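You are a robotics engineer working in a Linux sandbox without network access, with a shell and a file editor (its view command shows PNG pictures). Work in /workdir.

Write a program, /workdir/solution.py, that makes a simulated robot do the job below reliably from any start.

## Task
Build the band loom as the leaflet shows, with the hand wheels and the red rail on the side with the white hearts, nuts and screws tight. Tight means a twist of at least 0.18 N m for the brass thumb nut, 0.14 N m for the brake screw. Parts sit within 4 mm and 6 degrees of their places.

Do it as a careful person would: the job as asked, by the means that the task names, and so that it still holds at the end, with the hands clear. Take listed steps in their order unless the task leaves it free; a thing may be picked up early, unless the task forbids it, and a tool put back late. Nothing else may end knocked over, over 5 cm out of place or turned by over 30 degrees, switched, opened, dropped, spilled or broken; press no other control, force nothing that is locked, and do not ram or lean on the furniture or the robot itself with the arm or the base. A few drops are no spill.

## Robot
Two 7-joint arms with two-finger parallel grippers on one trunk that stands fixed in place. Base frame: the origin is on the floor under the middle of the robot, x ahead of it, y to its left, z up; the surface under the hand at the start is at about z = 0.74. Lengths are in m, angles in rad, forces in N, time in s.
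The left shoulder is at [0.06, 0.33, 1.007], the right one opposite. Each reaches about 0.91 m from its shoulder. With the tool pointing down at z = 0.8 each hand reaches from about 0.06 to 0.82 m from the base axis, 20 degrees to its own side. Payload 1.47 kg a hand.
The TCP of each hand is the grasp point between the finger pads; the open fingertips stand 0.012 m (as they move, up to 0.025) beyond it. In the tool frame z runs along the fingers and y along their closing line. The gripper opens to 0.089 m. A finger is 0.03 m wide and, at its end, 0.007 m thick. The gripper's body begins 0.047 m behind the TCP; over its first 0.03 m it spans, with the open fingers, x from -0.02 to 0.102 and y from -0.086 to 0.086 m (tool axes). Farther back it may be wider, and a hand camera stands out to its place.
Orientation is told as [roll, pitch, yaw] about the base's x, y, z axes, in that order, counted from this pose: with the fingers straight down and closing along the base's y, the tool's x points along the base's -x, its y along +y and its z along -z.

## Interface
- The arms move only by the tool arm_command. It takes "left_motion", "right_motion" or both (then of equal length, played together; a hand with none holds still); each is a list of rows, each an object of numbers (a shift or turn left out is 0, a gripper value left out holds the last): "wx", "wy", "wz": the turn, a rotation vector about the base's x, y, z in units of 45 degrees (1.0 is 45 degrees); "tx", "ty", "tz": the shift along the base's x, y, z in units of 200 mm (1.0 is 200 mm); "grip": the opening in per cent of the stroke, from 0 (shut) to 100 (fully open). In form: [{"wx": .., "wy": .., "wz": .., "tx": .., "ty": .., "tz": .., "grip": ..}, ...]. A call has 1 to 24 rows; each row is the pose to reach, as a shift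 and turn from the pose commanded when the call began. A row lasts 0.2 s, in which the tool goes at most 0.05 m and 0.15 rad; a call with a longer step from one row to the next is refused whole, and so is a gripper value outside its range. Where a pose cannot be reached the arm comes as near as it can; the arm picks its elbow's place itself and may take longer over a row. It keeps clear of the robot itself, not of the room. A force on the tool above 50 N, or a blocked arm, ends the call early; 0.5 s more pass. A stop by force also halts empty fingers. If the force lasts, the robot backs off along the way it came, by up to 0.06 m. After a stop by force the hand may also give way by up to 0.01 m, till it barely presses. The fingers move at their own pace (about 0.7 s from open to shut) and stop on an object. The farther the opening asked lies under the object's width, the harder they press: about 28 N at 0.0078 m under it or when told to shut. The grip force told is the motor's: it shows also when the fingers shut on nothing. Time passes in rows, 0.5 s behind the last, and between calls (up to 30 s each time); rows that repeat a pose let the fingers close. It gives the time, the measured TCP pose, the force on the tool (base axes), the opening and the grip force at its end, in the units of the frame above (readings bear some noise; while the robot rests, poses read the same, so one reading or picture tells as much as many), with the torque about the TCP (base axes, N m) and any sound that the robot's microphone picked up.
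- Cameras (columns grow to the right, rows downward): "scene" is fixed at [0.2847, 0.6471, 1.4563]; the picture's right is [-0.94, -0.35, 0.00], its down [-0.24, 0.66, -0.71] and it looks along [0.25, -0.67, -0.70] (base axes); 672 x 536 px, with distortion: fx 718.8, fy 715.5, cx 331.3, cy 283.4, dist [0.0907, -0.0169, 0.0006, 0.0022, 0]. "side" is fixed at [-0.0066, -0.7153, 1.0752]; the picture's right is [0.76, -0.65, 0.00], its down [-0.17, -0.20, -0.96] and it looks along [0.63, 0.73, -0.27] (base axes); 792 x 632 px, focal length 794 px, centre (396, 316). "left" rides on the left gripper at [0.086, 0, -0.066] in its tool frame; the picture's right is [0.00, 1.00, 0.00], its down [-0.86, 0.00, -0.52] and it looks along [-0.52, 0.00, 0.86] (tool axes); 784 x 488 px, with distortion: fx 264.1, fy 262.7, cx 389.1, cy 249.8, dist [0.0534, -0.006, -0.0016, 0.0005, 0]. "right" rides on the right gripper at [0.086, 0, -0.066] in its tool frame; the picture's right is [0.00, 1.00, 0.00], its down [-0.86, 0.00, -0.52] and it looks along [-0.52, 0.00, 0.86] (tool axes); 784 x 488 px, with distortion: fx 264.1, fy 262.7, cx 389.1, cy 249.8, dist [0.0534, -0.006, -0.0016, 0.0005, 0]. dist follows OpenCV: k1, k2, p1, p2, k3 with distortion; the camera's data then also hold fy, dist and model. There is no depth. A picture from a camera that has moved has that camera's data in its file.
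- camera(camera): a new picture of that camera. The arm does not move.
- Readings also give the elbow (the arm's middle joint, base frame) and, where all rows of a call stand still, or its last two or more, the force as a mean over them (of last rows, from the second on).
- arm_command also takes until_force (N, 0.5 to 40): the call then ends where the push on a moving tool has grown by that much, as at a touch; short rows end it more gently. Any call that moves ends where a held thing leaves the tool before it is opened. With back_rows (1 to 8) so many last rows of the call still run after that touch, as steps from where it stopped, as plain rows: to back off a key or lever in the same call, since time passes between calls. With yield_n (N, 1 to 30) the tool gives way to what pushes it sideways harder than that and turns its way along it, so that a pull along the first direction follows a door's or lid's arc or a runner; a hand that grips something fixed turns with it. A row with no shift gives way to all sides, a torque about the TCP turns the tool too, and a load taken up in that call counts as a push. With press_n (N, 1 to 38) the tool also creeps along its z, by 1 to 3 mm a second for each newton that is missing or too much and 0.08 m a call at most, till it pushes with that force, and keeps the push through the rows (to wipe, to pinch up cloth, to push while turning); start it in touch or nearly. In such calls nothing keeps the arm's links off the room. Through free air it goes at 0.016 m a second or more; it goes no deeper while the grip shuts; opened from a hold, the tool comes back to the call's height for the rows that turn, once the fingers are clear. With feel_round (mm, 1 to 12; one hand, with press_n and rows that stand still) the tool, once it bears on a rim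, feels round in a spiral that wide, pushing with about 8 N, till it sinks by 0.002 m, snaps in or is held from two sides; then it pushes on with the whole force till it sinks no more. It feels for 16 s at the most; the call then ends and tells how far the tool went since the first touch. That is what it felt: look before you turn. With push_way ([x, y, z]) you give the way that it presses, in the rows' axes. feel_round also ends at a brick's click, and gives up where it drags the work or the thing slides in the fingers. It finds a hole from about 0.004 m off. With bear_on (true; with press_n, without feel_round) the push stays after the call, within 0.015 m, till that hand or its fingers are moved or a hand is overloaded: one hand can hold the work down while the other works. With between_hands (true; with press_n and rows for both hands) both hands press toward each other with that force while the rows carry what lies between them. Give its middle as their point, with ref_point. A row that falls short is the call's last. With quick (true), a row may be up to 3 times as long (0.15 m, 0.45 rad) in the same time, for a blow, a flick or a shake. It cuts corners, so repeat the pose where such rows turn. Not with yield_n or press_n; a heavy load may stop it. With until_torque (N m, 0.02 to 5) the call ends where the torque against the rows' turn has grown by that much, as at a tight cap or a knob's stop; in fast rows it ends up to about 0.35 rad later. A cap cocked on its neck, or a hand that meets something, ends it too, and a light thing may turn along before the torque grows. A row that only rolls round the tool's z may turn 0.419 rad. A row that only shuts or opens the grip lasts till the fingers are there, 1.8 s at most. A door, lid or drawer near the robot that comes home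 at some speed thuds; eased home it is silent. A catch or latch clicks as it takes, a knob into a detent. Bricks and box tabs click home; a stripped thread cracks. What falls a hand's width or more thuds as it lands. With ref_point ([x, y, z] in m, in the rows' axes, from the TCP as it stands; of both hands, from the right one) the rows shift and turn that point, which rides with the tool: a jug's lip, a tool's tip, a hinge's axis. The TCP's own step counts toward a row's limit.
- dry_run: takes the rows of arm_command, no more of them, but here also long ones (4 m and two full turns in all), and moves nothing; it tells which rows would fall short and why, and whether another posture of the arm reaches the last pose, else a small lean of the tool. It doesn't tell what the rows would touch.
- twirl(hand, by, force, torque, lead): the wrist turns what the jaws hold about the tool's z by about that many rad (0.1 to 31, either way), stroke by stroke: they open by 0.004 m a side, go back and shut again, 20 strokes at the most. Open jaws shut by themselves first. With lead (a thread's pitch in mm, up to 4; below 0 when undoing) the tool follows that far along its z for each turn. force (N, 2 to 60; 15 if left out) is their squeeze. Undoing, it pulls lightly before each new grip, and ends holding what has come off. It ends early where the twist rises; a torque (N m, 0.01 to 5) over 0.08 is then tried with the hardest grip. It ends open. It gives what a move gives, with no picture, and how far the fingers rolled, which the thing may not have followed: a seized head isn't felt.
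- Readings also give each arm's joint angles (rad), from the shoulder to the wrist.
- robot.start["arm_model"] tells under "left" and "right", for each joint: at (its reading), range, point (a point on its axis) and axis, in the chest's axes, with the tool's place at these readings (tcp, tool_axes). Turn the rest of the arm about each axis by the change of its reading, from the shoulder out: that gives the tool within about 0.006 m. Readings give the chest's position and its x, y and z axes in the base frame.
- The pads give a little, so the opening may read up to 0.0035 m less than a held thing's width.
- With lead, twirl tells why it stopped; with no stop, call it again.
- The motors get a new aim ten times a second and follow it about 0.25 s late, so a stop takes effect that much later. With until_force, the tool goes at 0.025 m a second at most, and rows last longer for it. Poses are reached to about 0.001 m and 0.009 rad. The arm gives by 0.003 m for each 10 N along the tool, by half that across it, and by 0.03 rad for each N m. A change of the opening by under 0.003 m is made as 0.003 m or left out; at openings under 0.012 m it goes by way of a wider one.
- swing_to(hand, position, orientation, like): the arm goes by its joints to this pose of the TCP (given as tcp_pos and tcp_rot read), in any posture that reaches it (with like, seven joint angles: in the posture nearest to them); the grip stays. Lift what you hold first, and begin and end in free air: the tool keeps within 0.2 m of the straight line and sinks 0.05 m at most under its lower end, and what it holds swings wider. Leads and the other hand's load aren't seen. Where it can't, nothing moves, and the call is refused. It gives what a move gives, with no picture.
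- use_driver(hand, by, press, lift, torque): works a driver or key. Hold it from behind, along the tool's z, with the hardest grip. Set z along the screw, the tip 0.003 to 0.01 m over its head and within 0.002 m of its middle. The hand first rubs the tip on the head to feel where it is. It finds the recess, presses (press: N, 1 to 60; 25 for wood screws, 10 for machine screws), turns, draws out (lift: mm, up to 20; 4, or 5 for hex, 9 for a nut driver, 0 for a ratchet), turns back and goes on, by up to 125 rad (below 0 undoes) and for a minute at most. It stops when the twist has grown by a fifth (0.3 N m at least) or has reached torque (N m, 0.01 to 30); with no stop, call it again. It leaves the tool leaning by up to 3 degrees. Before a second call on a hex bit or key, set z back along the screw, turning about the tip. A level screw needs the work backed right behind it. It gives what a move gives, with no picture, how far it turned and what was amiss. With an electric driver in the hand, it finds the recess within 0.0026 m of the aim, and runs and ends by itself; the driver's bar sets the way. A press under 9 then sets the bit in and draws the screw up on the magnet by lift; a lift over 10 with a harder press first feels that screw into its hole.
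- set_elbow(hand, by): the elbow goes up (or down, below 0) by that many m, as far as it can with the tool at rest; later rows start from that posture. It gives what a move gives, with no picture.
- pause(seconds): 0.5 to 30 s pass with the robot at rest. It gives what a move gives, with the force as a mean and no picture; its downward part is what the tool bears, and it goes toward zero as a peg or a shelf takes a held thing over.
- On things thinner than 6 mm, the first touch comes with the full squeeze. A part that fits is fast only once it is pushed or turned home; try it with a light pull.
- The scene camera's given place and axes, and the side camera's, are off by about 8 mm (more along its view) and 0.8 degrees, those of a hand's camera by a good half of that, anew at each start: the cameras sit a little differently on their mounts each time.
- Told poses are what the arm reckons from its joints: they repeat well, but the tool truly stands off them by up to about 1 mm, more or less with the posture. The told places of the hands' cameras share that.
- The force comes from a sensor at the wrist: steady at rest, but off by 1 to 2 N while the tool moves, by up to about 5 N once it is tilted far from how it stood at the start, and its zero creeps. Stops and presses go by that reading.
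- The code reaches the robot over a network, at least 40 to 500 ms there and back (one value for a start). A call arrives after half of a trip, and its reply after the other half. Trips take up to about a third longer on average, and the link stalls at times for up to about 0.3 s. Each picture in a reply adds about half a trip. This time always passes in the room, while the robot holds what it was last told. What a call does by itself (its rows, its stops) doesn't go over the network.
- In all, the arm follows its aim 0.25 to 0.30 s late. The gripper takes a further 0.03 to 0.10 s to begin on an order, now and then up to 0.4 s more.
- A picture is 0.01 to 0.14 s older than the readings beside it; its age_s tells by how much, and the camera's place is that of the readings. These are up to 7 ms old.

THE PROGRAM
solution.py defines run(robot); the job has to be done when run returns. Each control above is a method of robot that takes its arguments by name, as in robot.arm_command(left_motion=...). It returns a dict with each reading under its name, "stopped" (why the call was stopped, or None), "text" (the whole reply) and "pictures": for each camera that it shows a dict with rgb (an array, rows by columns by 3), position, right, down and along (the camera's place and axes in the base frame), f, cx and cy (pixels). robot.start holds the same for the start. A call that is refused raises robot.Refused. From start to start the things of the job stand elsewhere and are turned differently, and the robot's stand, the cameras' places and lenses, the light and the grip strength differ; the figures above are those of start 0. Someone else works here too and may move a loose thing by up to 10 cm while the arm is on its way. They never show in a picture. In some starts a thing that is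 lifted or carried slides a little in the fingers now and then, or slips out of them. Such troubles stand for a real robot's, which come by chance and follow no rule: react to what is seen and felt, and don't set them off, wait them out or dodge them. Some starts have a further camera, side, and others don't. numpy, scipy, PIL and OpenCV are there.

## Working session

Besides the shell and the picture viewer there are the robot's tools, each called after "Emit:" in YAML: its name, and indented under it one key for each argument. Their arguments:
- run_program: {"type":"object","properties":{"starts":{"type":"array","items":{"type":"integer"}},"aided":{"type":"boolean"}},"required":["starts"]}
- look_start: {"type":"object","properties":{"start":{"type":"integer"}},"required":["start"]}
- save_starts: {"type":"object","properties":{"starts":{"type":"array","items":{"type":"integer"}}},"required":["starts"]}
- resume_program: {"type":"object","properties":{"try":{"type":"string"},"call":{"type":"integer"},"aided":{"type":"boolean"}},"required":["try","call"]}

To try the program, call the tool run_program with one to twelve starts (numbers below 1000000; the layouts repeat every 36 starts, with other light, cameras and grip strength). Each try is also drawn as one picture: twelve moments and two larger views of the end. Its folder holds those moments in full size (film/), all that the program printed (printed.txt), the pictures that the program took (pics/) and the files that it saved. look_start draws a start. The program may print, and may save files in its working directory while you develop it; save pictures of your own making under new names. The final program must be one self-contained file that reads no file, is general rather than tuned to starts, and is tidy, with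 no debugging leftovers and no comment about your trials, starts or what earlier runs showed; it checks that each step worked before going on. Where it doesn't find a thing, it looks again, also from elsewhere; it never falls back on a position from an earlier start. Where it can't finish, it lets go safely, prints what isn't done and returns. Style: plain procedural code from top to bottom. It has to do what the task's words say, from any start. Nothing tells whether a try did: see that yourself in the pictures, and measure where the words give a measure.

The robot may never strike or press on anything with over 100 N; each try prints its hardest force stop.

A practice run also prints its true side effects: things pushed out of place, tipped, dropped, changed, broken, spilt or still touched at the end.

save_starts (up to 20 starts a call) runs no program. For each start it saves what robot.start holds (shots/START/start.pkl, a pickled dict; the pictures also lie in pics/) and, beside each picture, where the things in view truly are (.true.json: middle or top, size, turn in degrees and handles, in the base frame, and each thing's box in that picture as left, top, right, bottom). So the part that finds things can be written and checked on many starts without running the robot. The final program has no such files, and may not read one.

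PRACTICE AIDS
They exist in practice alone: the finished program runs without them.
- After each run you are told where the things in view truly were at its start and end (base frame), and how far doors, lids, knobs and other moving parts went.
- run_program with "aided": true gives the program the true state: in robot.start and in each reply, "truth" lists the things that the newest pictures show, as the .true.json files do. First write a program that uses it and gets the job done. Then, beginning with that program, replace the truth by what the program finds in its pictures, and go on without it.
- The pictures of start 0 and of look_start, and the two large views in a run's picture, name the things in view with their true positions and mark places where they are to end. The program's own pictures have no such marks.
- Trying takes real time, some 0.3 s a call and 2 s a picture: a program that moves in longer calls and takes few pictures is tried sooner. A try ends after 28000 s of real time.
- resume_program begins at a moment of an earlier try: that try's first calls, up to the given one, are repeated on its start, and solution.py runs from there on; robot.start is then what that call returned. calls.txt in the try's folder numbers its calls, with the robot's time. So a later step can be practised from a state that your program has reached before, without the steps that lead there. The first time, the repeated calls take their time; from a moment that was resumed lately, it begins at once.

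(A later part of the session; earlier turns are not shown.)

```bash
cd /workdir; cat src/a_head.py src/b_model.py
```

```text
"""Builds the band loom of the leaflet with two arms and their hand cameras.

Every thing is a small solid model.  The models are found in the pictures by their colours and edges,
and the same models serve to plan grips and paths that touch nothing.  Poses are 4 x 4 matrices.
"""
import itertools

import cv2
import numpy as np
from scipy.spatial.transform import Rotation

MM = 0.001
X, Y, Z = np.eye(3)
HANDS = ("left", "right")
TABLE_Z, MAT_Z, BASE_Z = 0.740, 0.748, 0.772
CRUISE_Z, SKIM_Z = 0.822, 0.780  # the levels that clear a loose post on end, and any other loose part
FULL_GAP = 0.089
PLAY = 0.014  # how much wider than a part the fingers open
APPROACH = 0.055  # the straight last stretch to a grip
HOVER = 0.012  # how far over its place a part is lined up
SLACK = 0.008  # a part that ends no more than this too high has entered its seat
PITCH, THREAD = 0.001, 0.006  # the threads' pitch and their length till tight
SURE, LIKELY = 0.55, 0.42  # how well a model has to agree with the pictures
TOOL_AT_ZERO = np.diag([-1.0, 1.0, -1.0])
CAMERA_AT = np.array([0.0865, 0.0, -0.0657])
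CAMERA_AXES = np.array([[0.0, -0.8559, -0.5171], [1.0, 0.0, 0.0], [0.0, -0.5171, 0.8559]])

# Solids in mm: boxes (x0, x1, y0, y1, z0, z1) and drums along z (radius, z0, z1, x, y).
# Marks on their faces: rings (radius, z, x, y) and pits (x0, x1, y0, y1, z).
# rests: the thing's own directions that may point up as it lies.  poises: more of them, in which it isn't steady.
# flip: a half turn about this axis doesn't show.  footed: it matters all the same, for it puts the thing on its head.
RAIL_BOXES = [(-128, 128, -9, 9, -3, 9), (-115.7, -104.3, -9, 9, -9, -3), (104.3, 115.7, -9, 9, -9, -3)]
RAIL_RINGS = [(3.7, 9, 0, 0), (3.7, -3, 0, 0)]
BEAM_DRUMS = [(19.8, -90.5, -82, 0, 0), (6, -82, 79, 0, 0), (15, -56, 56, 0, 0)]
SHAPES = {
    "base": dict(
        colour="blue", rests=[Z], flip=Z, bevel=0.1, boxes=[(-90, 90, -150, 150, -24, 0)],
        drums=[(3, 0, 90, -68, 0), (3, 0, 90, 68, 0)],
        pits=[(x - 9.4, x + 9.4, y - 16.4, y + 16.4, 0) for x in (-68, 68) for y in (-110, 110)]
        + [(x - 18.4, x + 18.4, -16.4, 16.4, 0) for x in (-59, 59)]),
    "mat": dict(colour="green", rests=[Z], flip=Z, boxes=[(-180, 180, -425, 425, -8, 0)]),
    "leaflet": dict(colour="white", rests=[0.866 * Z - 0.5 * X], boxes=[(-1, 1, -210.5, 210.5, -12, 290)]),
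    "cradle": dict(colour="wood", rests=[Z], flip=Z, boxes=[(x - 9, x + 9, *rest) for x in (-68, 68) for rest in (
        (-16, 16, -18, -2), (-16, -6.3, -2, 17.7), (6.3, 16, -2, 17.7))]),
    "heddle stand": dict(colour="wood", rests=[Z], flip=Z, boxes=[(-14, 14, -58, 58, -9, 10)]),
    "screw block": dict(colour="wood", rests=[Z], flip=Z, boxes=[(-50, 50, -15, 15, -12, 12)],
                        rings=[(3.8, 12, -30, 0), (3.8, 12, 30, 0)]),
    "notched post": dict(colour="wood", rests=[Z, -Z, X, Y], flip=Z, boxes=[
        (-16, 16, -9, 9, -34, 14), (-16, -6.6, -9, 9, 14, 34), (6.6, 16, -9, 9, 14, 34)]),
    "grooved post": dict(
        colour="wood", rests=[Z, X, Y, -Y], flip=Y, footed=True, rings=[(4, -34, 0, 9), (4, 34, 0, 9)],
        boxes=[(-16, 16, -10, 18, -34, 34), (-16, -3.7, -18, -10, -34, 34), (3.7, 16, -18, -10, -34, 34)]),
    "warp beam": dict(colour="striped", rests=[X], drums=BEAM_DRUMS + [(20, -44, 44, 0, 0)],
                      rings=[(20, z, 0, 0) for z in range(-28, 29, 8)]),
    "cloth beam": dict(colour="cream", rests=[X], drums=BEAM_DRUMS + [(15.4, -44, 44, 0, 0)]),
    "red rail": dict(colour="red", rests=[Z, -Z, Y], flip=Z, boxes=RAIL_BOXES,
                     rings=RAIL_RINGS + [(2.8, z, x, 0) for x in (-110, 110) for z in (-9, 9)]),
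    "blue rail": dict(colour="blue", rests=[Z, -Z, Y], flip=Z, boxes=RAIL_BOXES, rings=RAIL_RINGS),
    "washer": dict(colour="brown", rests=[Z, X], flip=X, bevel=0.35, drums=[(12, -4, 4, 0, 0)],
                   rings=[(3.7, -4, 0, 0), (3.7, 4, 0, 0)]),
    "nut": dict(colour="brass", rests=[Z, -Z, X], bevel=0.35, drums=[(13, -3, 7, 0, 0), (7, -7, -3, 0, 0)],
                rings=[(3.5, -7, 0, 0), (3.5, 7, 0, 0)]),
    "screw": dict(colour="grey", rests=[X, -Z], poises=[0.881 * X + 0.473 * Z], shank=range(-14, 3, 2),
                  bevel=0.5, drums=[(13, 6, 16, 0, 0), (3, -16, 6, 0, 0)]),
    "heddle": dict(colour="orange", rests=[X], poises=[Z], flip=Z,
                   boxes=[(-2.8, 2.8, -48, 48, -45, 29), (-5.8, 5.8, -33.7, 33.7, 29, 44.5)]),
}

# Grips in mm: the closing axis, the width there, the points to grip and how far the fingertips may reach past them.
POST_POINTS = [(0, 0, -21), (0, 0, 0), (0, 0, 21)]
POST_END_GRIP = (Z, 68, [(0, 0, 0)], (5, -3))
RAIL_POINTS = [(x, 0, 3) for x in (0, -45, 45, -70, 70, -115, 115)]
RAIL_GRIPS = [(Y, 18, RAIL_POINTS, (8, 3.5, 0)), (Z, 12, [(0, 0, 3)], (6, 0, -4))]
BEAM_POINTS = [(0, 0, -8), (0, 0, -36), (0, 0, 36)]
BEAM_END_GRIPS = [(Y, 12, [(0, 0, 74)], (6, 3)), (Z, 8.5, [(0, 0, -86.25)], (-9,))]
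FRAME_POINTS = [(0, y, z) for y in (-41, 41) for z in (-37, -8, 21)] + [(0, 0, -38)]
GRIPS = {
    "notched post": [(Y, 18, POST_POINTS, (11, 3, -5)), (X, 32, POST_POINTS, (11, 3, -5)), POST_END_GRIP],
    "grooved post": [(X, 32, POST_POINTS, (11, 3)), (Y, 36, POST_POINTS, (11, 3)), POST_END_GRIP],
    "warp beam": [(Y, 40, BEAM_POINTS, (12, 7, 4))] + BEAM_END_GRIPS,
    "cloth beam": [(Y, 30.8, BEAM_POINTS, (12, 7, 4))] + BEAM_END_GRIPS,
    "red rail": RAIL_GRIPS,
    "blue rail": RAIL_GRIPS,
    "washer": [(Y, 24, [(0, 0, 0)], (8, 2, 0.5, -1.5, -3.5)), (Z, 8, [(0, 0, 0)], (6, 0))],
    "nut": [(Y, 26, [(0, 0, 2)], (6, 3.5, 1.5, -1, -3)), (Z, 14, [(0, 0, 0)], (7, 0))],
    "screw": [(Y, 26, [(0, 0, 11)], (8, 5, 3, 1.5, 0)), (Z, 11.8, [(0, 0, 11)], (6, 0, -5.5, -8)),
              (Y, 6, [(0, 0, -2), (0, 0, -8), (0, 0, -13)], (5, 2))],
    "heddle": [(X, 12, [(0, 0, 37)], (6,)), (Y, 68, [(0, 0, 37)], (6, 2, -2, -7)), (X, 5.4, FRAME_POINTS, (6,))],
}

HOLDERS = {"warp beam": "cradle", "cloth beam": "cradle", "heddle": "heddle stand"}

# Ranges of hue in degrees, and of saturation and brightness as shares of the most.
COLOURS = {
    "blue": [(190, 245, 0.2, 1, 0.08, 1)],
    "green": [(95, 180, 0.12, 1, 0.08, 1)],
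    "red": [(-25, 16, 0.3, 1, 0.12, 1)],
    "wood": [(18, 62, 0.15, 0.85, 0.15, 1)],
    "orange": [(14, 45, 0.35, 1, 0.12, 1)],
    "brown": [(0, 33, 0.15, 0.9, 0.12, 1)],
    "cream": [(15, 75, 0.03, 0.75, 0.2, 1)],
    "white": [(0, 360, 0, 0.3, 0.4, 1)],
    "striped": [(180, 430, 0, 1, 0.15, 1)],
    "brass": [(30, 85, 0.18, 1, 0.12, 1), (0, 360, 0, 0.25, 0.72, 1)],
    "grey": [(0, 360, 0, 0.19, 0, 0.7), (180, 440, 0, 0.28, 0, 0.6), (0, 360, 0, 0.5, 0, 0.14)],
    "steel": [(0, 360, 0, 0.19, 0, 1), (180, 440, 0, 0.28, 0, 0.6), (0, 360, 0, 0.5, 0, 0.14)],
}

# The state of the work: the robot's last readings, its calibration, the things, the seats and what each hand holds.
S = {}


class Trouble(Exception):
    """A step did not go as planned."""


class Blocked(Trouble):
    """The hand can't get to a pose."""


# ---------------------------------------------------------------- poses

def turn(axis, degrees):
    """Rotation matrices about an axis, for one angle or many."""
    return Rotation.from_rotvec(np.multiply.outer(np.radians(degrees), axis)).as_matrix()


def rotvec(R):
    return Rotation.from_matrix(R).as_rotvec()


def pose(p=(0, 0, 0), R=np.eye(3)):
    p, R = np.asarray(p, float), np.asarray(R, float)
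    T = np.zeros(np.broadcast_shapes(p.shape[:-1], R.shape[:-2]) + (4, 4))
    T[..., :3, :3], T[..., :3, 3], T[..., 3, 3] = R, p, 1
    return T


def inverse(T):
    R = np.swapaxes(T[..., :3, :3], -1, -2)
    return pose(-np.einsum("...ij,...j->...i", R, T[..., :3, 3]), R)


def shifted(T, shift):
    return pose(T[..., :3, 3] + shift, T[..., :3, :3])


def nudged(T, step):
    """The pose shifted by step[:3] and turned about its own origin by step[3:], in base axes."""
    return pose(T[:3, 3] + step[:3], Rotation.from_rotvec(step[3:]).as_matrix() @ T[:3, :3])


def step_between(A, B):
    return np.r_[B[:3, 3] - A[:3, 3], rotvec(B[:3, :3] @ A[:3, :3].T)]


def apply(T, points):
    return np.asarray(points) @ T[:3, :3].T + T[:3, 3]


def length(v):
    return np.sqrt(np.einsum("...i,...i", v, v))


def unit(v):
    return v / np.maximum(length(v), 1e-9)[..., None]


def turn_onto(a, b):
    """The shortest turn that takes one direction to another."""
    axis = np.cross(a, b)
    if length(axis) < 1e-6:
        axis = np.cross(a, np.eye(3)[np.argmin(np.abs(a))])
    return turn(unit(axis), np.degrees(np.arccos(np.clip(unit(a) @ unit(b), -1, 1))))

# ---------------------------------------------------------------- solid models

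def inside(model, points):
    """Which points lie in the model's solids."""
    p = points[:, None]
    hit = ((p > model["boxes"][:, 0]) & (p < model["boxes"][:, 1])).all(2).any(1)
    r, z0, z1, x, y = model["drums"].T
    return hit | ((np.hypot(p[..., 0] - x, p[..., 1] - y) < r) & (p[..., 2] > z0) & (p[..., 2] < z1)).any(1)


def blocked(model, points, eye, margin):
    """Which sight lines from the points to the eye pass through the model, grown by the margin."""
    p, d = points[:, None], (eye - points)[:, None] + 1e-9
    a, b = (model["boxes"][:, 0] - margin - p) / d, (model["boxes"][:, 1] + margin - p) / d
    hit = (np.maximum(np.minimum(a, b).max(2), 0) < np.minimum(np.maximum(a, b).min(2), 1)).any(1)
    if len(model["drums"]):
        r, z0, z1, x, y = model["drums"].T
        px, py, flat = p[..., 0] - x, p[..., 1] - y, d[..., 0] ** 2 + d[..., 1] ** 2
        middle = -(px * d[..., 0] + py * d[..., 1]) / flat
        half = np.sqrt(np.maximum(middle ** 2 - (px * px + py * py - (r + margin) ** 2) / flat, 0))
        a, b = (z0 - margin - p[..., 2]) / d[..., 2], (z1 + margin - p[..., 2]) / d[..., 2]
        enter = np.maximum(np.maximum(np.minimum(a, b), middle - half), 0)
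        hit |= (enter < np.minimum(np.minimum(np.maximum(a, b), middle + half), 1)).any(1)
    return hit


def line_samples(a, b, spacing):
    """Rows of point, tangent and shift by the bevel along a line."""
    n = max(int(round(length(b - a) / spacing)), 1)
    return np.c_[a + (b - a) * (np.arange(n)[:, None] + 0.5) / n, np.tile(unit(b - a), (n, 1)), np.zeros((n, 3))]


def ring_samples(r, z, x, y, spacing):
    n = max(int(2 * np.pi * r / spacing), 10)
    a = np.arange(n) * 2 * np.pi / n
    return np.c_[x + r * np.cos(a), y + r * np.sin(a), np.full(n, z), -np.sin(a), np.cos(a), np.zeros((n, 4))]


def solid(boxes=(), drums=()):
    """Boxes and drums in mm as a model, with a box round each drum for the clearance tests."""
    boxes = np.array(boxes, float).reshape(-1, 3, 2).transpose(0, 2, 1) * MM
    drums = np.array(drums, float).reshape(-1, 5) * MM
    hulls = np.array(list(boxes) + [[[x - r, y - r, z0], [x + r, y + r, z1]] for r, z0, z1, x, y in drums])
    return dict(boxes=boxes, drums=drums, hulls=hulls)


def make_model(shape):
    """The solids of a shape, points on its edges and points in its body."""
    model = solid(shape.get("boxes", ()), shape.get("drums", ()))
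    low, high = model["hulls"][:, 0].min(0), model["hulls"][:, 1].max(0)
    size = length(high - low)
    spacing = np.clip(size / 22, 2.5 * MM, 7 * MM)
    edges = [ring_samples(r, z, x, y, spacing) for r, z0, z1, x, y in model["drums"] for z in (z0, z1)]
    for box in model["boxes"]:
        for axis, i, j in itertools.product(range(3), (0, 1), (0, 1)):
            ends = np.tile(box[np.roll([0, i, j], axis), range(3)], (2, 1))
            ends[:, axis] = box[:, axis]
            edges.append(line_samples(*ends, spacing))
    edges = np.vstack(edges)
    level = np.abs(edges[:, 5:6]) < 0.5
    u = np.where(level, Z, X)
    v = np.cross(edges[:, 3:6], u)
    corners = np.array([a * u + b * v for a in (-1, 1) for b in (-1, 1)])
    filled = np.array([inside(model, edges[:, :3] + 0.2 * MM * corner) for corner in corners])
    edges[:, 6:] = shape.get("bevel", 0.12) * MM * (corners * filled[..., None]).sum(0) * (2 - filled.sum(0))[:, None]
    edges = [edges[filled.sum(0) % 2 == 1]]
    edges += [ring_samples(*np.array(ring) * MM, spacing) for ring in shape.get("rings", ())]
    for x0, x1, y0, y1, z in shape.get("pits", ()):
        corners = np.array([(x0, y0, z), (x1, y0, z), (x1, y1, z), (x0, y1, z)]) * MM
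        edges += [line_samples(corners[k - 1], corners[k], 4 * MM) for k in range(4)]
    body = low + (high - low) * np.random.default_rng(0).uniform(0.06, 0.94, (600, 3))
    flips = np.array([np.eye(3)] + ([turn(shape["flip"], 180)] if "flip" in shape else []))
    body = body[inside(model, body)][:60]
    patches = [(body, shape["colour"])] + ([(np.outer(shape["shank"], Z * MM), "steel")] if "shank" in shape else [])
    return dict(model, edges=np.vstack(edges), body=body, patches=patches, size=size, spacing=spacing,
                low=low, high=high, radius=length(np.maximum(-low, high)), round=not len(model["boxes"]), flips=flips,
                colour=shape["colour"], rests=np.array(shape["rests"] + shape.get("poises", [])), steady=shape["rests"],
                footed="footed" in shape, swaps=flips[:1] if "footed" in shape else flips)


def angles_to(model, R, others):
    """The angles in degrees from an orientation to others, not counting turns that change nothing."""
    between = np.swapaxes(others @ model["flips"][:, None], -1, -2) @ R
    cosine = between[..., 2, 2] if model["round"] else (np.trace(between, axis1=-2, axis2=-1) - 1) / 2
    return np.degrees(np.arccos(np.clip(cosine.max(0), -1, 1)))


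def distinct(model, R, degrees):
    """The numbers of the orientations that differ from all earlier ones."""
    left, kept = np.arange(len(R)), []
    while len(left):
        kept.append(left[0])
        left = left[angles_to(model, R[left[0]], R[left]) > degrees]
    return kept


def visible_edges(model, eye):
    """The edge and outline points that show from an eye given in the model's frame."""
    edges = [model["edges"]]
    for r, z0, z1, x, y in model["drums"]:
        away = np.hypot(eye[0] - x, eye[1] - y)
        if away > 1.5 * r:
            for a in np.arctan2(eye[1] - y, eye[0] - x) + np.array([-1, 1]) * np.arccos(r / away):
                foot = np.array([x + r * np.cos(a), y + r * np.sin(a), z0])
                edges.append(line_samples(foot, foot + Z * (z1 - z0), model["spacing"]))
    edges = np.vstack(edges)
    edges = edges[~blocked(model, edges[:, :3], eye, -0.1 * MM)]
    return np.c_[edges[:, :3] + edges[:, 6:], edges[:, 3:6]]


def outline_table(model):
    """For 12 x 24 viewing directions, 36 of the edge points that show."""
    if "table" not in model:
        ways = [turn(Z, 15 * j - 172.5) @ turn(Y, 15 * i + 7.5) @ Z for i in range(12) for j in range(24)]
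        rows = [visible_edges(model, (0.3 + model["size"]) * way) for way in ways]
        model["table"] = np.array([e[np.linspace(0, len(e) - 1, 36).astype(int)] for e in rows], np.float32)
    return model["table"]


def lowest(model, R):
    """How far the model reaches below its origin, for one orientation or many."""
    up = R[..., 2, :][..., None, :]
    middle, half = model["boxes"].mean(1), np.diff(model["boxes"], axis=1)[:, 0] / 2
    r, z0, z1, x, y = model["drums"].T
    boxes = (np.abs(up) * half - up * middle).sum(-1)
    drums = (r * np.hypot(up[..., 0], up[..., 1]) - np.minimum(up[..., 2] * z0, up[..., 2] * z1)
             - up[..., 0] * x - up[..., 1] * y)
    return np.concatenate([boxes, drums], -1).max(-1)


def tip_reach(gap):
    """How far the fingertips stand beyond the TCP at an opening."""
    return np.sqrt(0.055 ** 2 - (0.0355 - (FULL_GAP - gap) / 2) ** 2) - 0.030


def finger_boxes(gap):
    """The fingers (four boxes) and their links in the tool frame, in mm."""
    g, e = gap / 2 / MM, tip_reach(gap) / MM
    side = [(15, g, g + 7, e - 12, e), (16, g, g + 16, e - 42, e - 9), (15, g, g + 28, e - 60, e - 40),
            (13, 20, g + 52, -90, e - 56)]
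    return [(-x, x, *sorted((s * y0, s * y1)), z0, z1) for x, y0, y1, z0, z1 in side for s in (-1, 1)]


def finger_model(gap):
    return solid(finger_boxes(gap))


def hand_model(gap):
    """Fingers, body, camera and wrist in the tool frame."""
    return solid(finger_boxes(gap) + [(-31, 31, -55, 55, -160, -47), (68, 112, -16, 16, -100, -52),
                                      (30, 80, -8, 8, -130, -80), (-58, -30, -17, 17, -123, -77),
                                      (-45, 45, -50, 50, -300, -150)])


def placed_boxes(model, T):
    """Frames and half sizes of a model's boxes at one pose or many."""
    frames = T[..., None, :, :] @ pose(model["hulls"].mean(1))
    return frames, np.broadcast_to(np.diff(model["hulls"], axis=1)[:, 0] / 2, frames.shape[:-2] + (3,))


def gaps(boxes, others, far=0.03):
    """The free distance from each of the boxes to the nearest of the others, up to far."""
    frames, halves = boxes[0].reshape(-1, 4, 4), boxes[1].reshape(-1, 3)
    result, middles, radii = np.full(len(frames), far), frames[:, :3, 3].copy(), length(halves)
    for frame, half in zip(*others):
        t = (middles - frame[:3, 3]) @ frame[:3, :3]
        near = np.flatnonzero(length(np.maximum(np.abs(t) - half, 0)) - radii < result)
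        if not len(near):
            continue
        axes = np.swapaxes(frames[near, :3, :3], 1, 2) @ frame[:3, :3]
        crossed = np.cross(axes[:, :, None], np.eye(3)).reshape(-1, 9, 3)
        ways = np.concatenate([axes, np.broadcast_to(np.eye(3), axes.shape), crossed], 1)
        apart = (np.abs(ways @ t[near, :, None]) - np.abs(ways @ np.swapaxes(axes, 1, 2)) @ halves[near, :, None]
                 )[..., 0] - np.abs(ways) @ half
        apart = np.where(length(ways) > 0.05, apart / np.maximum(length(ways), 0.05), -1)
        result[near] = np.minimum(result[near], apart.max(1))
    return result.reshape(boxes[0].shape[:-2])
```

```bash
cd /workdir; cat src/c_arm.py src/d_see.py
```

```text
# ---------------------------------------------------------------- the arms

def arm_poses(hand, joints):
    """Tool poses, joint places and joint axes for rows of joint angles."""
    arm = S["arms"][hand]
    R, t = np.tile(np.eye(3), (len(joints), 1, 1)), np.tile(S["chest"], (len(joints), 1))
    places, axes = [], []
    for axis, point, angle in zip(unit(np.array(arm["axis"])), np.array(arm["point"]), (joints - arm["at"]).T):
        places.append(R @ point + t)
        axes.append(R @ axis)
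        K = np.cross(np.eye(3), axis)
        R = R @ (np.eye(3) + np.sin(angle)[:, None, None] * K + (1 - np.cos(angle))[:, None, None] * K @ K)
        t = places[-1] - R @ point
    return pose(R @ arm["tcp"] + t, R @ np.array(arm["tool_axes"]).T), np.stack(places, 1), np.stack(axes, 1)


def shoulder(hand):
    return S["chest"] + S["arms"][hand]["point"][0]


def solve_arm(hand, T):
    """Elbow-up joint angles that come nearest to each tool pose, and by how much they miss it."""
    sense = np.sign(S["arms"][hand]["axis"][0][2])
    wrist = T[:, :3, 3] - 0.15 * T[:, :3, 2] - shoulder(hand)
    bearing = np.arctan2(wrist[:, 1], wrist[:, 0])
    joints = np.tile([0, 0.2, 0, 1.8, 0, 1.2, 0], (len(T), 1))
    joints[:, 0] = sense * bearing
    joints[:, 6] = sense * (bearing - np.arctan2(-T[:, 0, 1], T[:, 1, 1]) + np.pi)
    low, high = np.array([[-2.8, -1.2, 0, 0.64, -1.9, 0.25, -9], [2.8, 1.6, 0, 3.0, 1.9, 2.8, 9]])
    for _ in range(14):
        now, places, axes = arm_poses(hand, joints)
        error = np.c_[T[:, :3, 3] - now[:, :3, 3], 0.15 * np.cross(now[:, :3, :3], T[:, :3, :3], axis=1).sum(2)]
        J = np.concatenate([np.cross(axes, now[:, None, :3, 3] - places), 0.3 * axes], 2)
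        pull = (J @ error[..., None])[..., 0]
        J[((joints <= low) & (pull <= 0)) | ((joints >= high) & (pull >= 0))] = 0
        step = (J @ np.linalg.solve(np.swapaxes(J, 1, 2) @ J + 2e-4 * np.eye(6), error[..., None]))[..., 0]
        joints = np.clip(joints + step / np.maximum(np.abs(step).max(1, keepdims=True) / 0.5, 1), low, high)
    joints[:, 6] = (joints[:, 6] + np.pi) % (2 * np.pi) - np.pi
    return joints, length(error) + (np.einsum("nij,nij->n", now[:, :3, :3], T[:, :3, :3]) < 2)


def in_reach(hand, T):
    """Joint angles for tool poses, and which of them are reached with room to spare at the wrist."""
    joints, miss = solve_arm(hand, T)
    return joints, (miss < 1 * MM) & (np.abs(joints[:, 6]) < 2.75)


def other_hand(hand):
    return HANDS[1 - HANDS.index(hand)]


def arm_room(hand, joints, around):
    """The free room of the forearm among things, and of the wrist in front of the other arm."""
    places = arm_poses(hand, joints)[1]
    along = places[:, 4] - places[:, 3]
    side = unit(np.cross(Z, along) + 1e-6)
    frames = pose(places[:, 3] + along / 2, np.stack([unit(along), side, np.cross(unit(along), side)], 2))
    halves = np.c_[length(along) / 2 + 0.06, np.tile([0.085, 0.065], (len(joints), 1))]
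    apart = length(places[:, 4:, :2] - shoulder(other_hand(hand))[:2]).min(1)
    return np.minimum(gaps((frames, halves), around), apart - 0.235)


def obstacles(without=()):
    """The boxes of the robot's columns and of all things, the lost ones where they were last."""
    skipped = list(without) + list(S["held"].values())
    placed = [(t["kind"], t.get("last") if t["pose"] is None else t["pose"]) for t in S["things"]
              if t["kind"] != "mat" and not any(t is other for other in skipped)]
    parts = [placed_boxes(S["models"][kind], T) for kind, T in placed if T is not None]
    parts += [placed_boxes(solid([(-75, 75, -75, 75, -270, 70)]), pose(shoulder(hand))) for hand in HANDS]
    return np.concatenate([p[0] for p in parts]), np.concatenate([p[1] for p in parts])


def floors():
    parts = [placed_boxes(solid([(-2000, 2000, -2000, 2000, -200, 0)]), pose(TABLE_Z * Z))]
    parts += [placed_boxes(S["models"]["mat"], t["pose"]) for t in every("mat")]
    return np.concatenate([p[0] for p in parts]), np.concatenate([p[1] for p in parts])


def hand_room(T, gap, around, far=0.03):
    """The least free room of the hand at tool poses; the fingers may come closer to things than its body."""
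    boxes = placed_boxes(hand_model(gap), T)
    spare = np.where(np.arange(boxes[0].shape[-3]) < 4, 0, 3 * MM)
    to_floor = gaps(boxes, floors(), 0.008) - 2 * spare
    return np.minimum(gaps(boxes, around, far) - spare, np.where(to_floor > 1 * MM, 1, to_floor - 1 * MM)).min(-1)


def every(kind):
    return [t for t in S["things"] if t["kind"] == kind and t["pose"] is not None]


def joint_state(hand):
    """The told tool pose, and how it shifts and turns with each joint."""
    reading = S["reading"]
    R = Rotation.from_euler("xyz", reading[hand + "_tcp_rot"]).as_matrix()
    T = pose(reading[hand + "_tcp_pos"], R @ TOOL_AT_ZERO)
    _, places, axes = arm_poses(hand, np.array([reading[hand + "_joint angles"]]))
    return T, np.c_[np.cross(axes[0], T[:3, 3] - places[0]), axes[0]].T


def tool_pose(hand):
    told, levers = joint_state(hand)
    return nudged(told, levers @ S["zero"][hand])


def finger_gap(hand):
    return S["reading"][hand + "_finger_gap"]


def contact_force(hand):
    return np.array(S["reading"][hand + "_contact_force"])


def command(control, **arguments):
    """Calls one of the robot's controls and keeps its readings."""
    reply = getattr(S["robot"], control)(**arguments)
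    if "left_tcp_pos" in reply:
        S["reading"] = reply
    return reply


def rows_from(start, poses):
    steps = [step_between(start, T) / np.repeat([0.2, np.pi / 4], 3) for T in poses]
    return [dict(zip(("tx", "ty", "tz", "wx", "wy", "wz"), map(float, step))) for step in steps]


def move(hand, goals, gap=None, pace=1.0, rest=0, **options):
    """Moves in straight lines through the goals; tells why the move was stopped, if it was."""
    path, last = [], tool_pose(hand)
    for goal in np.reshape(goals, (-1, 4, 4)):
        step = step_between(last, goal)
        n = int(max(length(step[:3]) / 0.046, length(step[3:]) / 0.14) / pace) + 1
        path += [nudged(last, step * (k + 1) / n) for k in range(n)]
        last = goal
    path += [last] * rest
    for first in range(0, len(path), 20):
        start, some = tool_pose(hand), path[first:first + 20]
        if first:
            some.insert(0, path[first - 1])
        rows = rows_from(start, some)
        if gap is not None:
            rows = [dict(row, grip=float(np.clip(100 * gap / FULL_GAP, 0, 100))) for row in rows]
        stopped = command("arm_command", **{hand + "_motion": rows}, **options)["stopped"]
        held, miss = S["held"][hand], step_between(some[-1], tool_pose(hand))
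        if held and finger_gap(hand) < max(held["width"] - 5 * MM, held["width"] / 2):
            T = tool_pose(hand) @ held["in_hand"]
            T[2, 3] = ground_under(T[:3, 3]) + lowest(S["models"][held["kind"]], T[:3, :3])
            S["held"][hand], held["last"] = None, T
            raise Trouble(f"the {held['kind']} slipped out of the fingers")
        if stopped or length(miss[:3]) > 6 * MM or length(miss[3:]) > 0.04:
            return stopped or "fell short"
    return None


def grip(hand, gap):
    move(hand, tool_pose(hand), gap=gap)


def natural_joints(hand):
    """The arm's joint angles with the elbow up, at the pose it has."""
    joints = solve_arm(hand, tool_pose(hand)[None])[0][0]
    joints[6] += 2 * np.pi * np.round((S["reading"][hand + "_joint angles"][6] - joints[6]) / (2 * np.pi))
    return joints


def swing(hand, T):
    """Goes to a pose in free air and takes up the elbow-up posture there."""
    command("swing_to", hand=hand, position=T[:3, 3].tolist(), like=solve_arm(hand, T[None])[0][0].tolist(),
            orientation=Rotation.from_matrix(T[:3, :3] @ TOOL_AT_ZERO).as_euler("xyz").tolist())


def path_room(hand, path, gap, around):
    """The free room of a hand, and of what it holds, at each tool pose."""
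    held = S["held"][hand]
    room = np.minimum(hand_room(path, gap, around), gaps(placed_boxes(hand_model(gap), path), floors()).min(1))
    if held:
        boxes = placed_boxes(S["models"][held["kind"]], path @ held["in_hand"])
        room = np.minimum(room, np.minimum(gaps(boxes, around), gaps(boxes, floors())).min(1))
    return room


def sagged(hand, path, gap, around):
    """A path lowered as far as it stays free, so that a part that slips has not far to fall."""
    held, drops = S["held"][hand], np.arange(0, 0.2, 0.01)
    tools = shifted(path, -np.outer(drops[1:], Z)[:, None]).reshape(-1, 4, 4)
    bottoms = [T[:, 2, 3] - lowest(model, T[:, :3, :3])
               for model, T in ((hand_model(gap), tools), (S["models"][held["kind"]], tools @ held["in_hand"]))]
    free = np.min(bottoms, 0) > (CRUISE_Z if loose(every("notched post") + every("grooved post")) else SKIM_Z)
    if not free.any():
        return path
    joints, reached = in_reach(hand, tools[free])
    room = np.minimum(path_room(hand, tools[free], gap, around), arm_room(hand, joints, around))
    free[free] = reached & (room > 0.025)
    least = path[:, 2, 3] - drops[free.reshape(-1, len(path)).cumprod(0).sum(0)]
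    least[[0, -1]] = path[[0, -1], 2, 3]
    ramps = (least - length(path[:, None, :2, 3] - path[:, :2, 3])).max(1)
    return shifted(path, np.outer(np.minimum(ramps - path[:, 2, 3], 0), Z))


def free_path(hand, goal, gap):
    """The lowest free path to the goal: up, across by the joints, and down."""
    start, held = tool_pose(hand), S["held"][hand]
    around = obstacles()
    first, last = natural_joints(hand), solve_arm(hand, goal[None])[0][0]
    best, under = (-1, None), 0.03
    if held:
        ends = np.array([start, goal]) @ held["in_hand"]
        bottoms = ends[:, 2, 3] - lowest(S["models"][held["kind"]], ends[:, :3, :3])
        under = max(under, start[2, 3] - bottoms[0], goal[2, 3] - bottoms[1])
    heights = CRUISE_Z + under + np.array([0, 0.03, 0.06, 0.09, 0.12, 0.16, 0.2, 0.26])
    for height in [0] * int(length(goal[:2, 3] - start[:2, 3]) < 0.04) + list(heights):
        raised = np.array([shifted(T, Z * max(height - T[2, 3], 0)) for T in (start, goal)])
        knots = [first, *solve_arm(hand, raised)[0], last]
        knots[1][6] += 2 * np.pi * np.round((first[6] - knots[1][6]) / (2 * np.pi))
        knots[2][6] += 2 * np.pi * np.round((last[6] - knots[2][6]) / (2 * np.pi))
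        legs = [a + (b - a) * np.linspace(0, 1, int(np.abs(b - a).max() / 0.025) + 2)[1:, None]
                for a, b in zip(knots, knots[1:])]
        joints = np.vstack(legs)
        path = arm_poses(hand, joints)[0]
        room = np.minimum(path_room(hand, path, gap, around), arm_room(hand, joints, around))
        from_ends = np.minimum(length(path[:, :2, 3] - start[:2, 3]), length(path[:, :2, 3] - goal[:2, 3]))
        need = np.clip(min(room[0], room[-1]) - 2 * MM + from_ends / 3, -1, 0.018)
        if (room - need).min() > best[0]:
            best = ((room - need).min(), path)
        if best[0] >= 0:
            break
    if best[0] < -8 * MM:
        raise Blocked("no free path")
    kept, path = [start], sagged(hand, best[1], gap, around) if held else best[1]
    for T, following in zip(path, path[1:]):
        step = step_between(kept[-1], following)
        bend = unit(T[:3, 3] - kept[-1][:3, 3]) @ unit(following[:3, 3] - T[:3, 3])
        if length(step[:3]) > 0.045 or length(step[3:]) > 0.135 or (bend < 0.8 and length(step[:3]) > 0.015):
            kept.append(T)
    return np.array(kept[1:] + [goal])


def park_pose(hand):
    side = np.sign(shoulder(hand)[1])
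    return pose((0.33, side * 0.52, 1.06), turn(Z, 180 + side * 35) @ TOOL_AT_ZERO)


def park(hand):
    if length(tool_pose(hand)[:3, 3] - park_pose(hand)[:3, 3]) > 0.02:
        cross(hand, park_pose(hand), None, 0)


def travel(hand, goal, gap=None, rest=1):
    """Takes the hand to a pose through free air, with the other hand out of the way."""
    park(other_hand(hand))
    cross(hand, goal, gap, rest)


def make_room(hand):
    """Draws a hand that has got stuck away from the other arm, if nothing is in the way."""
    here = tool_pose(hand)
    away = unit((here[:3, 3] - shoulder(other_hand(hand))) * [1, 1, 0])
    path = shifted(here, np.outer([0.015, 0.03, 0.045], away))
    if path_room(hand, path, finger_gap(hand), obstacles()).min() > 5 * MM:
        move(hand, path[-1])


def cross(hand, goal, gap, rest):
    """Goes to a pose along a free path; where the hand or its load comes down on something, it lifts off again."""
    unloaded = contact_force(hand)
    for attempt in range(3):
        if attempt == 2:
            make_room(hand)
        sag = arm_poses(hand, natural_joints(hand)[None])[1][0, 3, 2] - S["reading"][hand + "_elbow"][2]
        if sag > 0.04:
            command("set_elbow", hand=hand, by=float(sag))
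        path = free_path(hand, goal, max(finger_gap(hand), gap or 0))
        stopped = move(hand, path, gap=gap, rest=rest)
        if stopped and (contact_force(hand) - unloaded)[2] > 4:
            move(hand, shifted(tool_pose(hand), 0.03 * Z), pace=0.3)
            raise Trouble(f"the {hand} hand came down on something")
        if stopped != "fell short":
            break
    if stopped:
        raise (Blocked if stopped == "fell short" else Trouble)(f"the {hand} hand was stopped on its way: {stopped}")


# ---------------------------------------------------------------- pictures

def make_view(picture, hand, tool, levers, gap):
    """A picture freed of its distortion, with its edges and the part of it that the fingers leave free."""
    f, cx, cy = picture["f"], picture["cx"], picture["cy"]
    height, width = picture["rgb"].shape[:2]
    lens, ideal = (np.array([[f, 0, cx], [0, fy, cy], [0, 0, 1]]) for fy in (picture.get("fy", f), f))
    u, v = cv2.initUndistortRectifyMap(lens, np.array(picture.get("dist", np.zeros(5)), float), None, ideal,
                                       (width, height), cv2.CV_32FC1)
    rgb = cv2.GaussianBlur(cv2.remap(picture["rgb"].astype(np.float32), u, v, cv2.INTER_CUBIC), (0, 0), 0.6)
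    axes = Rotation.from_matrix(np.array([picture["right"], picture["down"], picture["along"]]).T).as_matrix()
    view = dict(hand=hand, told=tool, levers=levers, on_tool=inverse(tool) @ pose(picture["position"], axes),
                gap=gap, f=f, centre=np.array([cx, cy]), rgb=np.clip(rgb + 0.5, 0, 255).astype(np.uint8),
                framed=(u > 3) & (u < width - 4) & (v > 3) & (v < height - 4))
    place_view(view)
    fingers = np.zeros((height, width), np.uint8)
    for box in finger_model(gap)["boxes"]:
        corners = project(view, apply(view["tool"], list(itertools.product(*box.T))))[0]
        cv2.fillConvexPoly(fingers, cv2.convexHull(corners.astype(np.int32)), 1)
    view["free"] = view["framed"] & (cv2.dilate(fingers, np.ones((9, 9))) == 0)
    dx, dy = (cv2.Sobel(rgb, cv2.CV_32F, *order) for order in ((1, 0), (0, 1)))
    heading = np.arctan2((2 * dx * dy).sum(2), (dx * dx - dy * dy).sum(2)) / 2 + np.pi / 2
    edges = cv2.Canny(dx.astype(np.int16), dy.astype(np.int16), 22, 40, L2gradient=True) > 0
    view["edges"] = np.where(edges & view["free"], (heading * 16 / np.pi).astype(int) % 16, -9).astype(np.int8)
    return view


def take_view(hand):
    picture = command("camera", camera=hand)["pictures"][hand]
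    return make_view(picture, hand, *joint_state(hand), finger_gap(hand))


def place_view(view):
    """Sets where the tool and its camera truly stood, by the calibration."""
    view["tool"] = nudged(view["told"], view["levers"] @ S["zero"][view["hand"]])
    view["camera"] = view["tool"] @ view["on_tool"] @ S["mount"][view["hand"]]


def project(view, points):
    """Pixels of points, and the points in the camera's frame."""
    local = apply(inverse(view["camera"]), points)
    return local[..., :2] / np.maximum(local[..., 2:], 1e-3) * view["f"] + view["centre"], local


def at_pixels(image, uv):
    """The picture's values at pixels; those outside it read as its border."""
    height, width = image.shape[:2]
    rows, columns = np.clip(uv[..., 1] + 0.5, 0, height - 1), np.clip(uv[..., 0] + 0.5, 0, width - 1)
    return image[rows.astype(int), columns.astype(int)]


def has_colour(rgb, colour):
    """Which pixels of a picture have the colour."""
    hue, saturation, brightness = cv2.split(cv2.cvtColor(rgb * np.float32(1 / 255), cv2.COLOR_RGB2HSV))
    return np.any([((hue - h0) % 360 <= h1 - h0) & (saturation >= s0) & (saturation <= s1) & (brightness >= b0)
                   & (brightness <= b1) for h0, h1, s0, s1, b0, b1 in COLOURS[colour]], 0)


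def edge_distances(view, coloured):
    """For 8 headings, each pixel's distance in quarter pixels to an edge that runs that way beside the colour."""
    edges = np.where(cv2.dilate(coloured, np.ones((5, 5))) > 0, view["edges"], -9)
    away = (((edges < 0) | ((edges - 2 * k + 1) & 15 > 3)).astype(np.uint8) for k in range(8))
    distances = (np.minimum(cv2.distanceTransform(a, cv2.DIST_L2, 3), 63) for a in away)
    return np.array([cv2.convertScaleAbs(d, alpha=4) for d in distances])


def outline_match(model, poses, view, slack, edges=None):
    """For many poses: the share of the outline that is in the picture, and the share that lies near edges."""
    T = (inverse(view["camera"]) @ poses).astype(np.float32)
    if edges is None:
        way = -unit(np.einsum("nij,ni->nj", T[:, :3, :3], T[:, :3, 3]))
        row = np.minimum(np.arccos(np.clip(way[:, 2], -1, 1)) * 12 / np.pi, 11).astype(int)
        column = (np.arctan2(way[:, 1], way[:, 0]) * 12 / np.pi + 12).astype(int) % 24
        edges = outline_table(model)[row * 24 + column]
    turned = edges.reshape(*edges.shape[:-2], -1, 3).astype(np.float32) @ np.swapaxes(T[:, :3, :3], 1, 2)
    points, tangents = turned[:, 0::2] + T[:, None, :3, 3], turned[:, 1::2]
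    depth = np.maximum(points[..., 2], 1e-3)
    x, y = points[..., 0] / depth, points[..., 1] / depth
    heading = np.arctan2(tangents[..., 1] - y * tangents[..., 2], tangents[..., 0] - x * tangents[..., 2])
    height, width = view["free"].shape
    u = np.clip(x * view["f"] + np.float32(view["centre"][0] + 0.5), 0, width - 1).astype(np.int32)
    v = np.clip(y * view["f"] + np.float32(view["centre"][1] + 0.5), 0, height - 1).astype(np.int32)
    shown = view["free"][v, u]
    away = view["distances"][(heading * (8 / np.pi) + 8).astype(np.int32) % 8, v, u]
    near = 1 - away / np.minimum(6 + 4 * slack * view["f"] / depth, 250)
    return shown.mean(1), (shown * np.maximum(near, 0)).mean(1)


def unhidden(view, points, others):
    """Which points none of the other things hides."""
    eye, seen = view["camera"][:3, 3], np.ones(len(points), bool)
    sight = unit(points - eye)
    for other in others:
        model, back = S["models"][other["kind"]], inverse(other["pose"])
        close = np.flatnonzero(length(np.cross(sight, other["pose"][:3, 3] - eye)) < model["radius"])
        if len(close) and other["kind"] != "mat":
            seen[close] &= ~blocked(model, apply(back, points[close]), apply(back, eye), -0.4 * MM)
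    return seen


def shown_edges(model, T, view, others):
    """The model's edge points that a view shows, in the model's frame."""
    eye = view["camera"][:3, 3]
    edges = visible_edges(model, apply(inverse(T), eye))
    points, back = apply(T, edges[:, :3]), inverse(view["tool"])
    keep = at_pixels(view["framed"], project(view, points)[0])
    keep &= ~blocked(finger_model(view["gap"]), apply(back, points), apply(back, eye), 1 * MM)
    return edges[keep][unhidden(view, points[keep], others)]


def edge_misses(edges, T, view, radius):
    """How far across, in pixels, the nearest picture edge is from each model edge point, and how that changes."""
    points = apply(T, edges[:, :3])
    uv, local = project(view, points)
    along = unit(project(view, points + 0.2 * MM * edges[:, 3:] @ T[:3, :3].T)[0] - uv)
    across = along[:, ::-1] * [-1, 1]
    offsets = np.arange(-np.ceil(radius) - 1, np.ceil(radius) + 1.1, 0.5)
    grid = (uv[:, None, None] + across[:, None, None] * offsets[:, None]
            + along[:, None, None] * np.array([-1, 1])[:, None, None]).astype(np.float32).reshape(len(uv), -1, 2)
    strips = cv2.remap(view["rgb"], grid, None, cv2.INTER_CUBIC).astype(np.float32).reshape(len(uv), 2, -1, 3)
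    profile = strips.mean(1)
    slope = length(profile[:, 2:] - profile[:, :-2])
    before, peak, after = slope[:, :-2], slope[:, 1:-1], slope[:, 2:]
    straight = length(strips[:, 0, 2:-2] - strips[:, 1, 2:-2]) < peak + 3
    offsets = offsets[2:-2] + 0.25 * (before - after) / np.minimum(before - 2 * peak + after, -1e-6)
    merit = np.where((peak >= before) & (peak > after) & (peak > 4) & straight & (np.abs(offsets) < radius),
                     peak / (peak + 8) * np.exp(-(offsets / radius) ** 2), 0)
    best = np.arange(len(uv)), merit.argmax(1)
    pull = np.c_[across, -(across * local[:, :2]).sum(1) / local[:, 2]] * view["f"] / local[:, 2:]
    miss = np.where(merit[best] > 0, offsets[best], 0)
    weight = np.where(merit[best] > 0, peak[best] / (peak[best] + 8) / (1 + (3 * miss / radius) ** 2), 0)
    outward = pull @ view["camera"][:3, :3].T
    return dict(miss=miss, weight=weight, by_thing=np.c_[outward, np.cross(points - T[:3, 3], outward)],
                by_camera=-np.c_[pull, np.cross(local, pull)])


def fit_pose(kind, T, views, others=(), radii=(4, 3, 2, 1.5, 1.5), spread=(0.02, 0.02, 0.02, 0.5, 0.5, 0.5),
             axes=np.eye(3)):
    """Moves a model onto the edges in the views; spread tells how far it may shift and turn along the axes."""
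    model, start = S["models"][kind], T
    both = np.kron(np.eye(2), axes)
    prior = both @ np.diag(1 / np.square(spread)) @ both.T
    for k, radius in enumerate(radii):
        if k % 2 == 0:
            shown = [(view, shown_edges(model, T, view, others)) for view in views]
        H, g = prior.copy(), prior @ step_between(T, start)
        for view, edges in shown:
            if len(edges) > 5:
                e = edge_misses(edges, T, view, radius)
                H += e["by_thing"].T * e["weight"] @ e["by_thing"]
                g += e["by_thing"].T * e["weight"] @ e["miss"]
        T = nudged(T, np.linalg.solve(H, g))
    return T


def colour_share(model, T, view, others):
    """How well the thing's colour shows where it should, from 0 to 1."""
    shares = [1]
    for patch, colour in model["patches"]:
        points = apply(T, patch)
        uv = project(view, points)[0]
        coloured = has_colour(at_pixels(view["rgb"], uv)[None], colour)[0]
        coloured = coloured[unhidden(view, points, others) & at_pixels(view["free"], uv)]
        shares.append((coloured.sum() + 1) / (0.7 * len(coloured) + 1))
    return min(shares)


def agreement(kind, T, views, others=(), radius=2.5, cap=np.inf):
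    """How well the views bear out a thing at a pose, from 0 to 1, and how many whole views of it they hold.

    It counts no more than cap times what its edges along any one axis score, for stripes can mimic the long ones.
    """
    model, found, shown = S["models"][kind], np.zeros(3), np.zeros(3)
    for view in views:
        edges = shown_edges(model, T, view, others)
        if len(edges) > 5:
            e = edge_misses(edges, T, view, radius)
            shares = edges[:, 3:] ** 2 / len(visible_edges(model, apply(inverse(T), view["camera"][:3, 3])))
            on_edges = (e["weight"] > 0) * np.exp(-(e["miss"] / (0.48 * radius)) ** 2)
            found, shown = found + on_edges @ shares * colour_share(model, T, view, others), shown + shares.sum(0)
    score = found.sum() / max(shown.sum(), 1e-9)
    return min(score, cap * np.min((found + 0.05 * score + 1e-9) / (shown + 0.05))), shown.sum()
```

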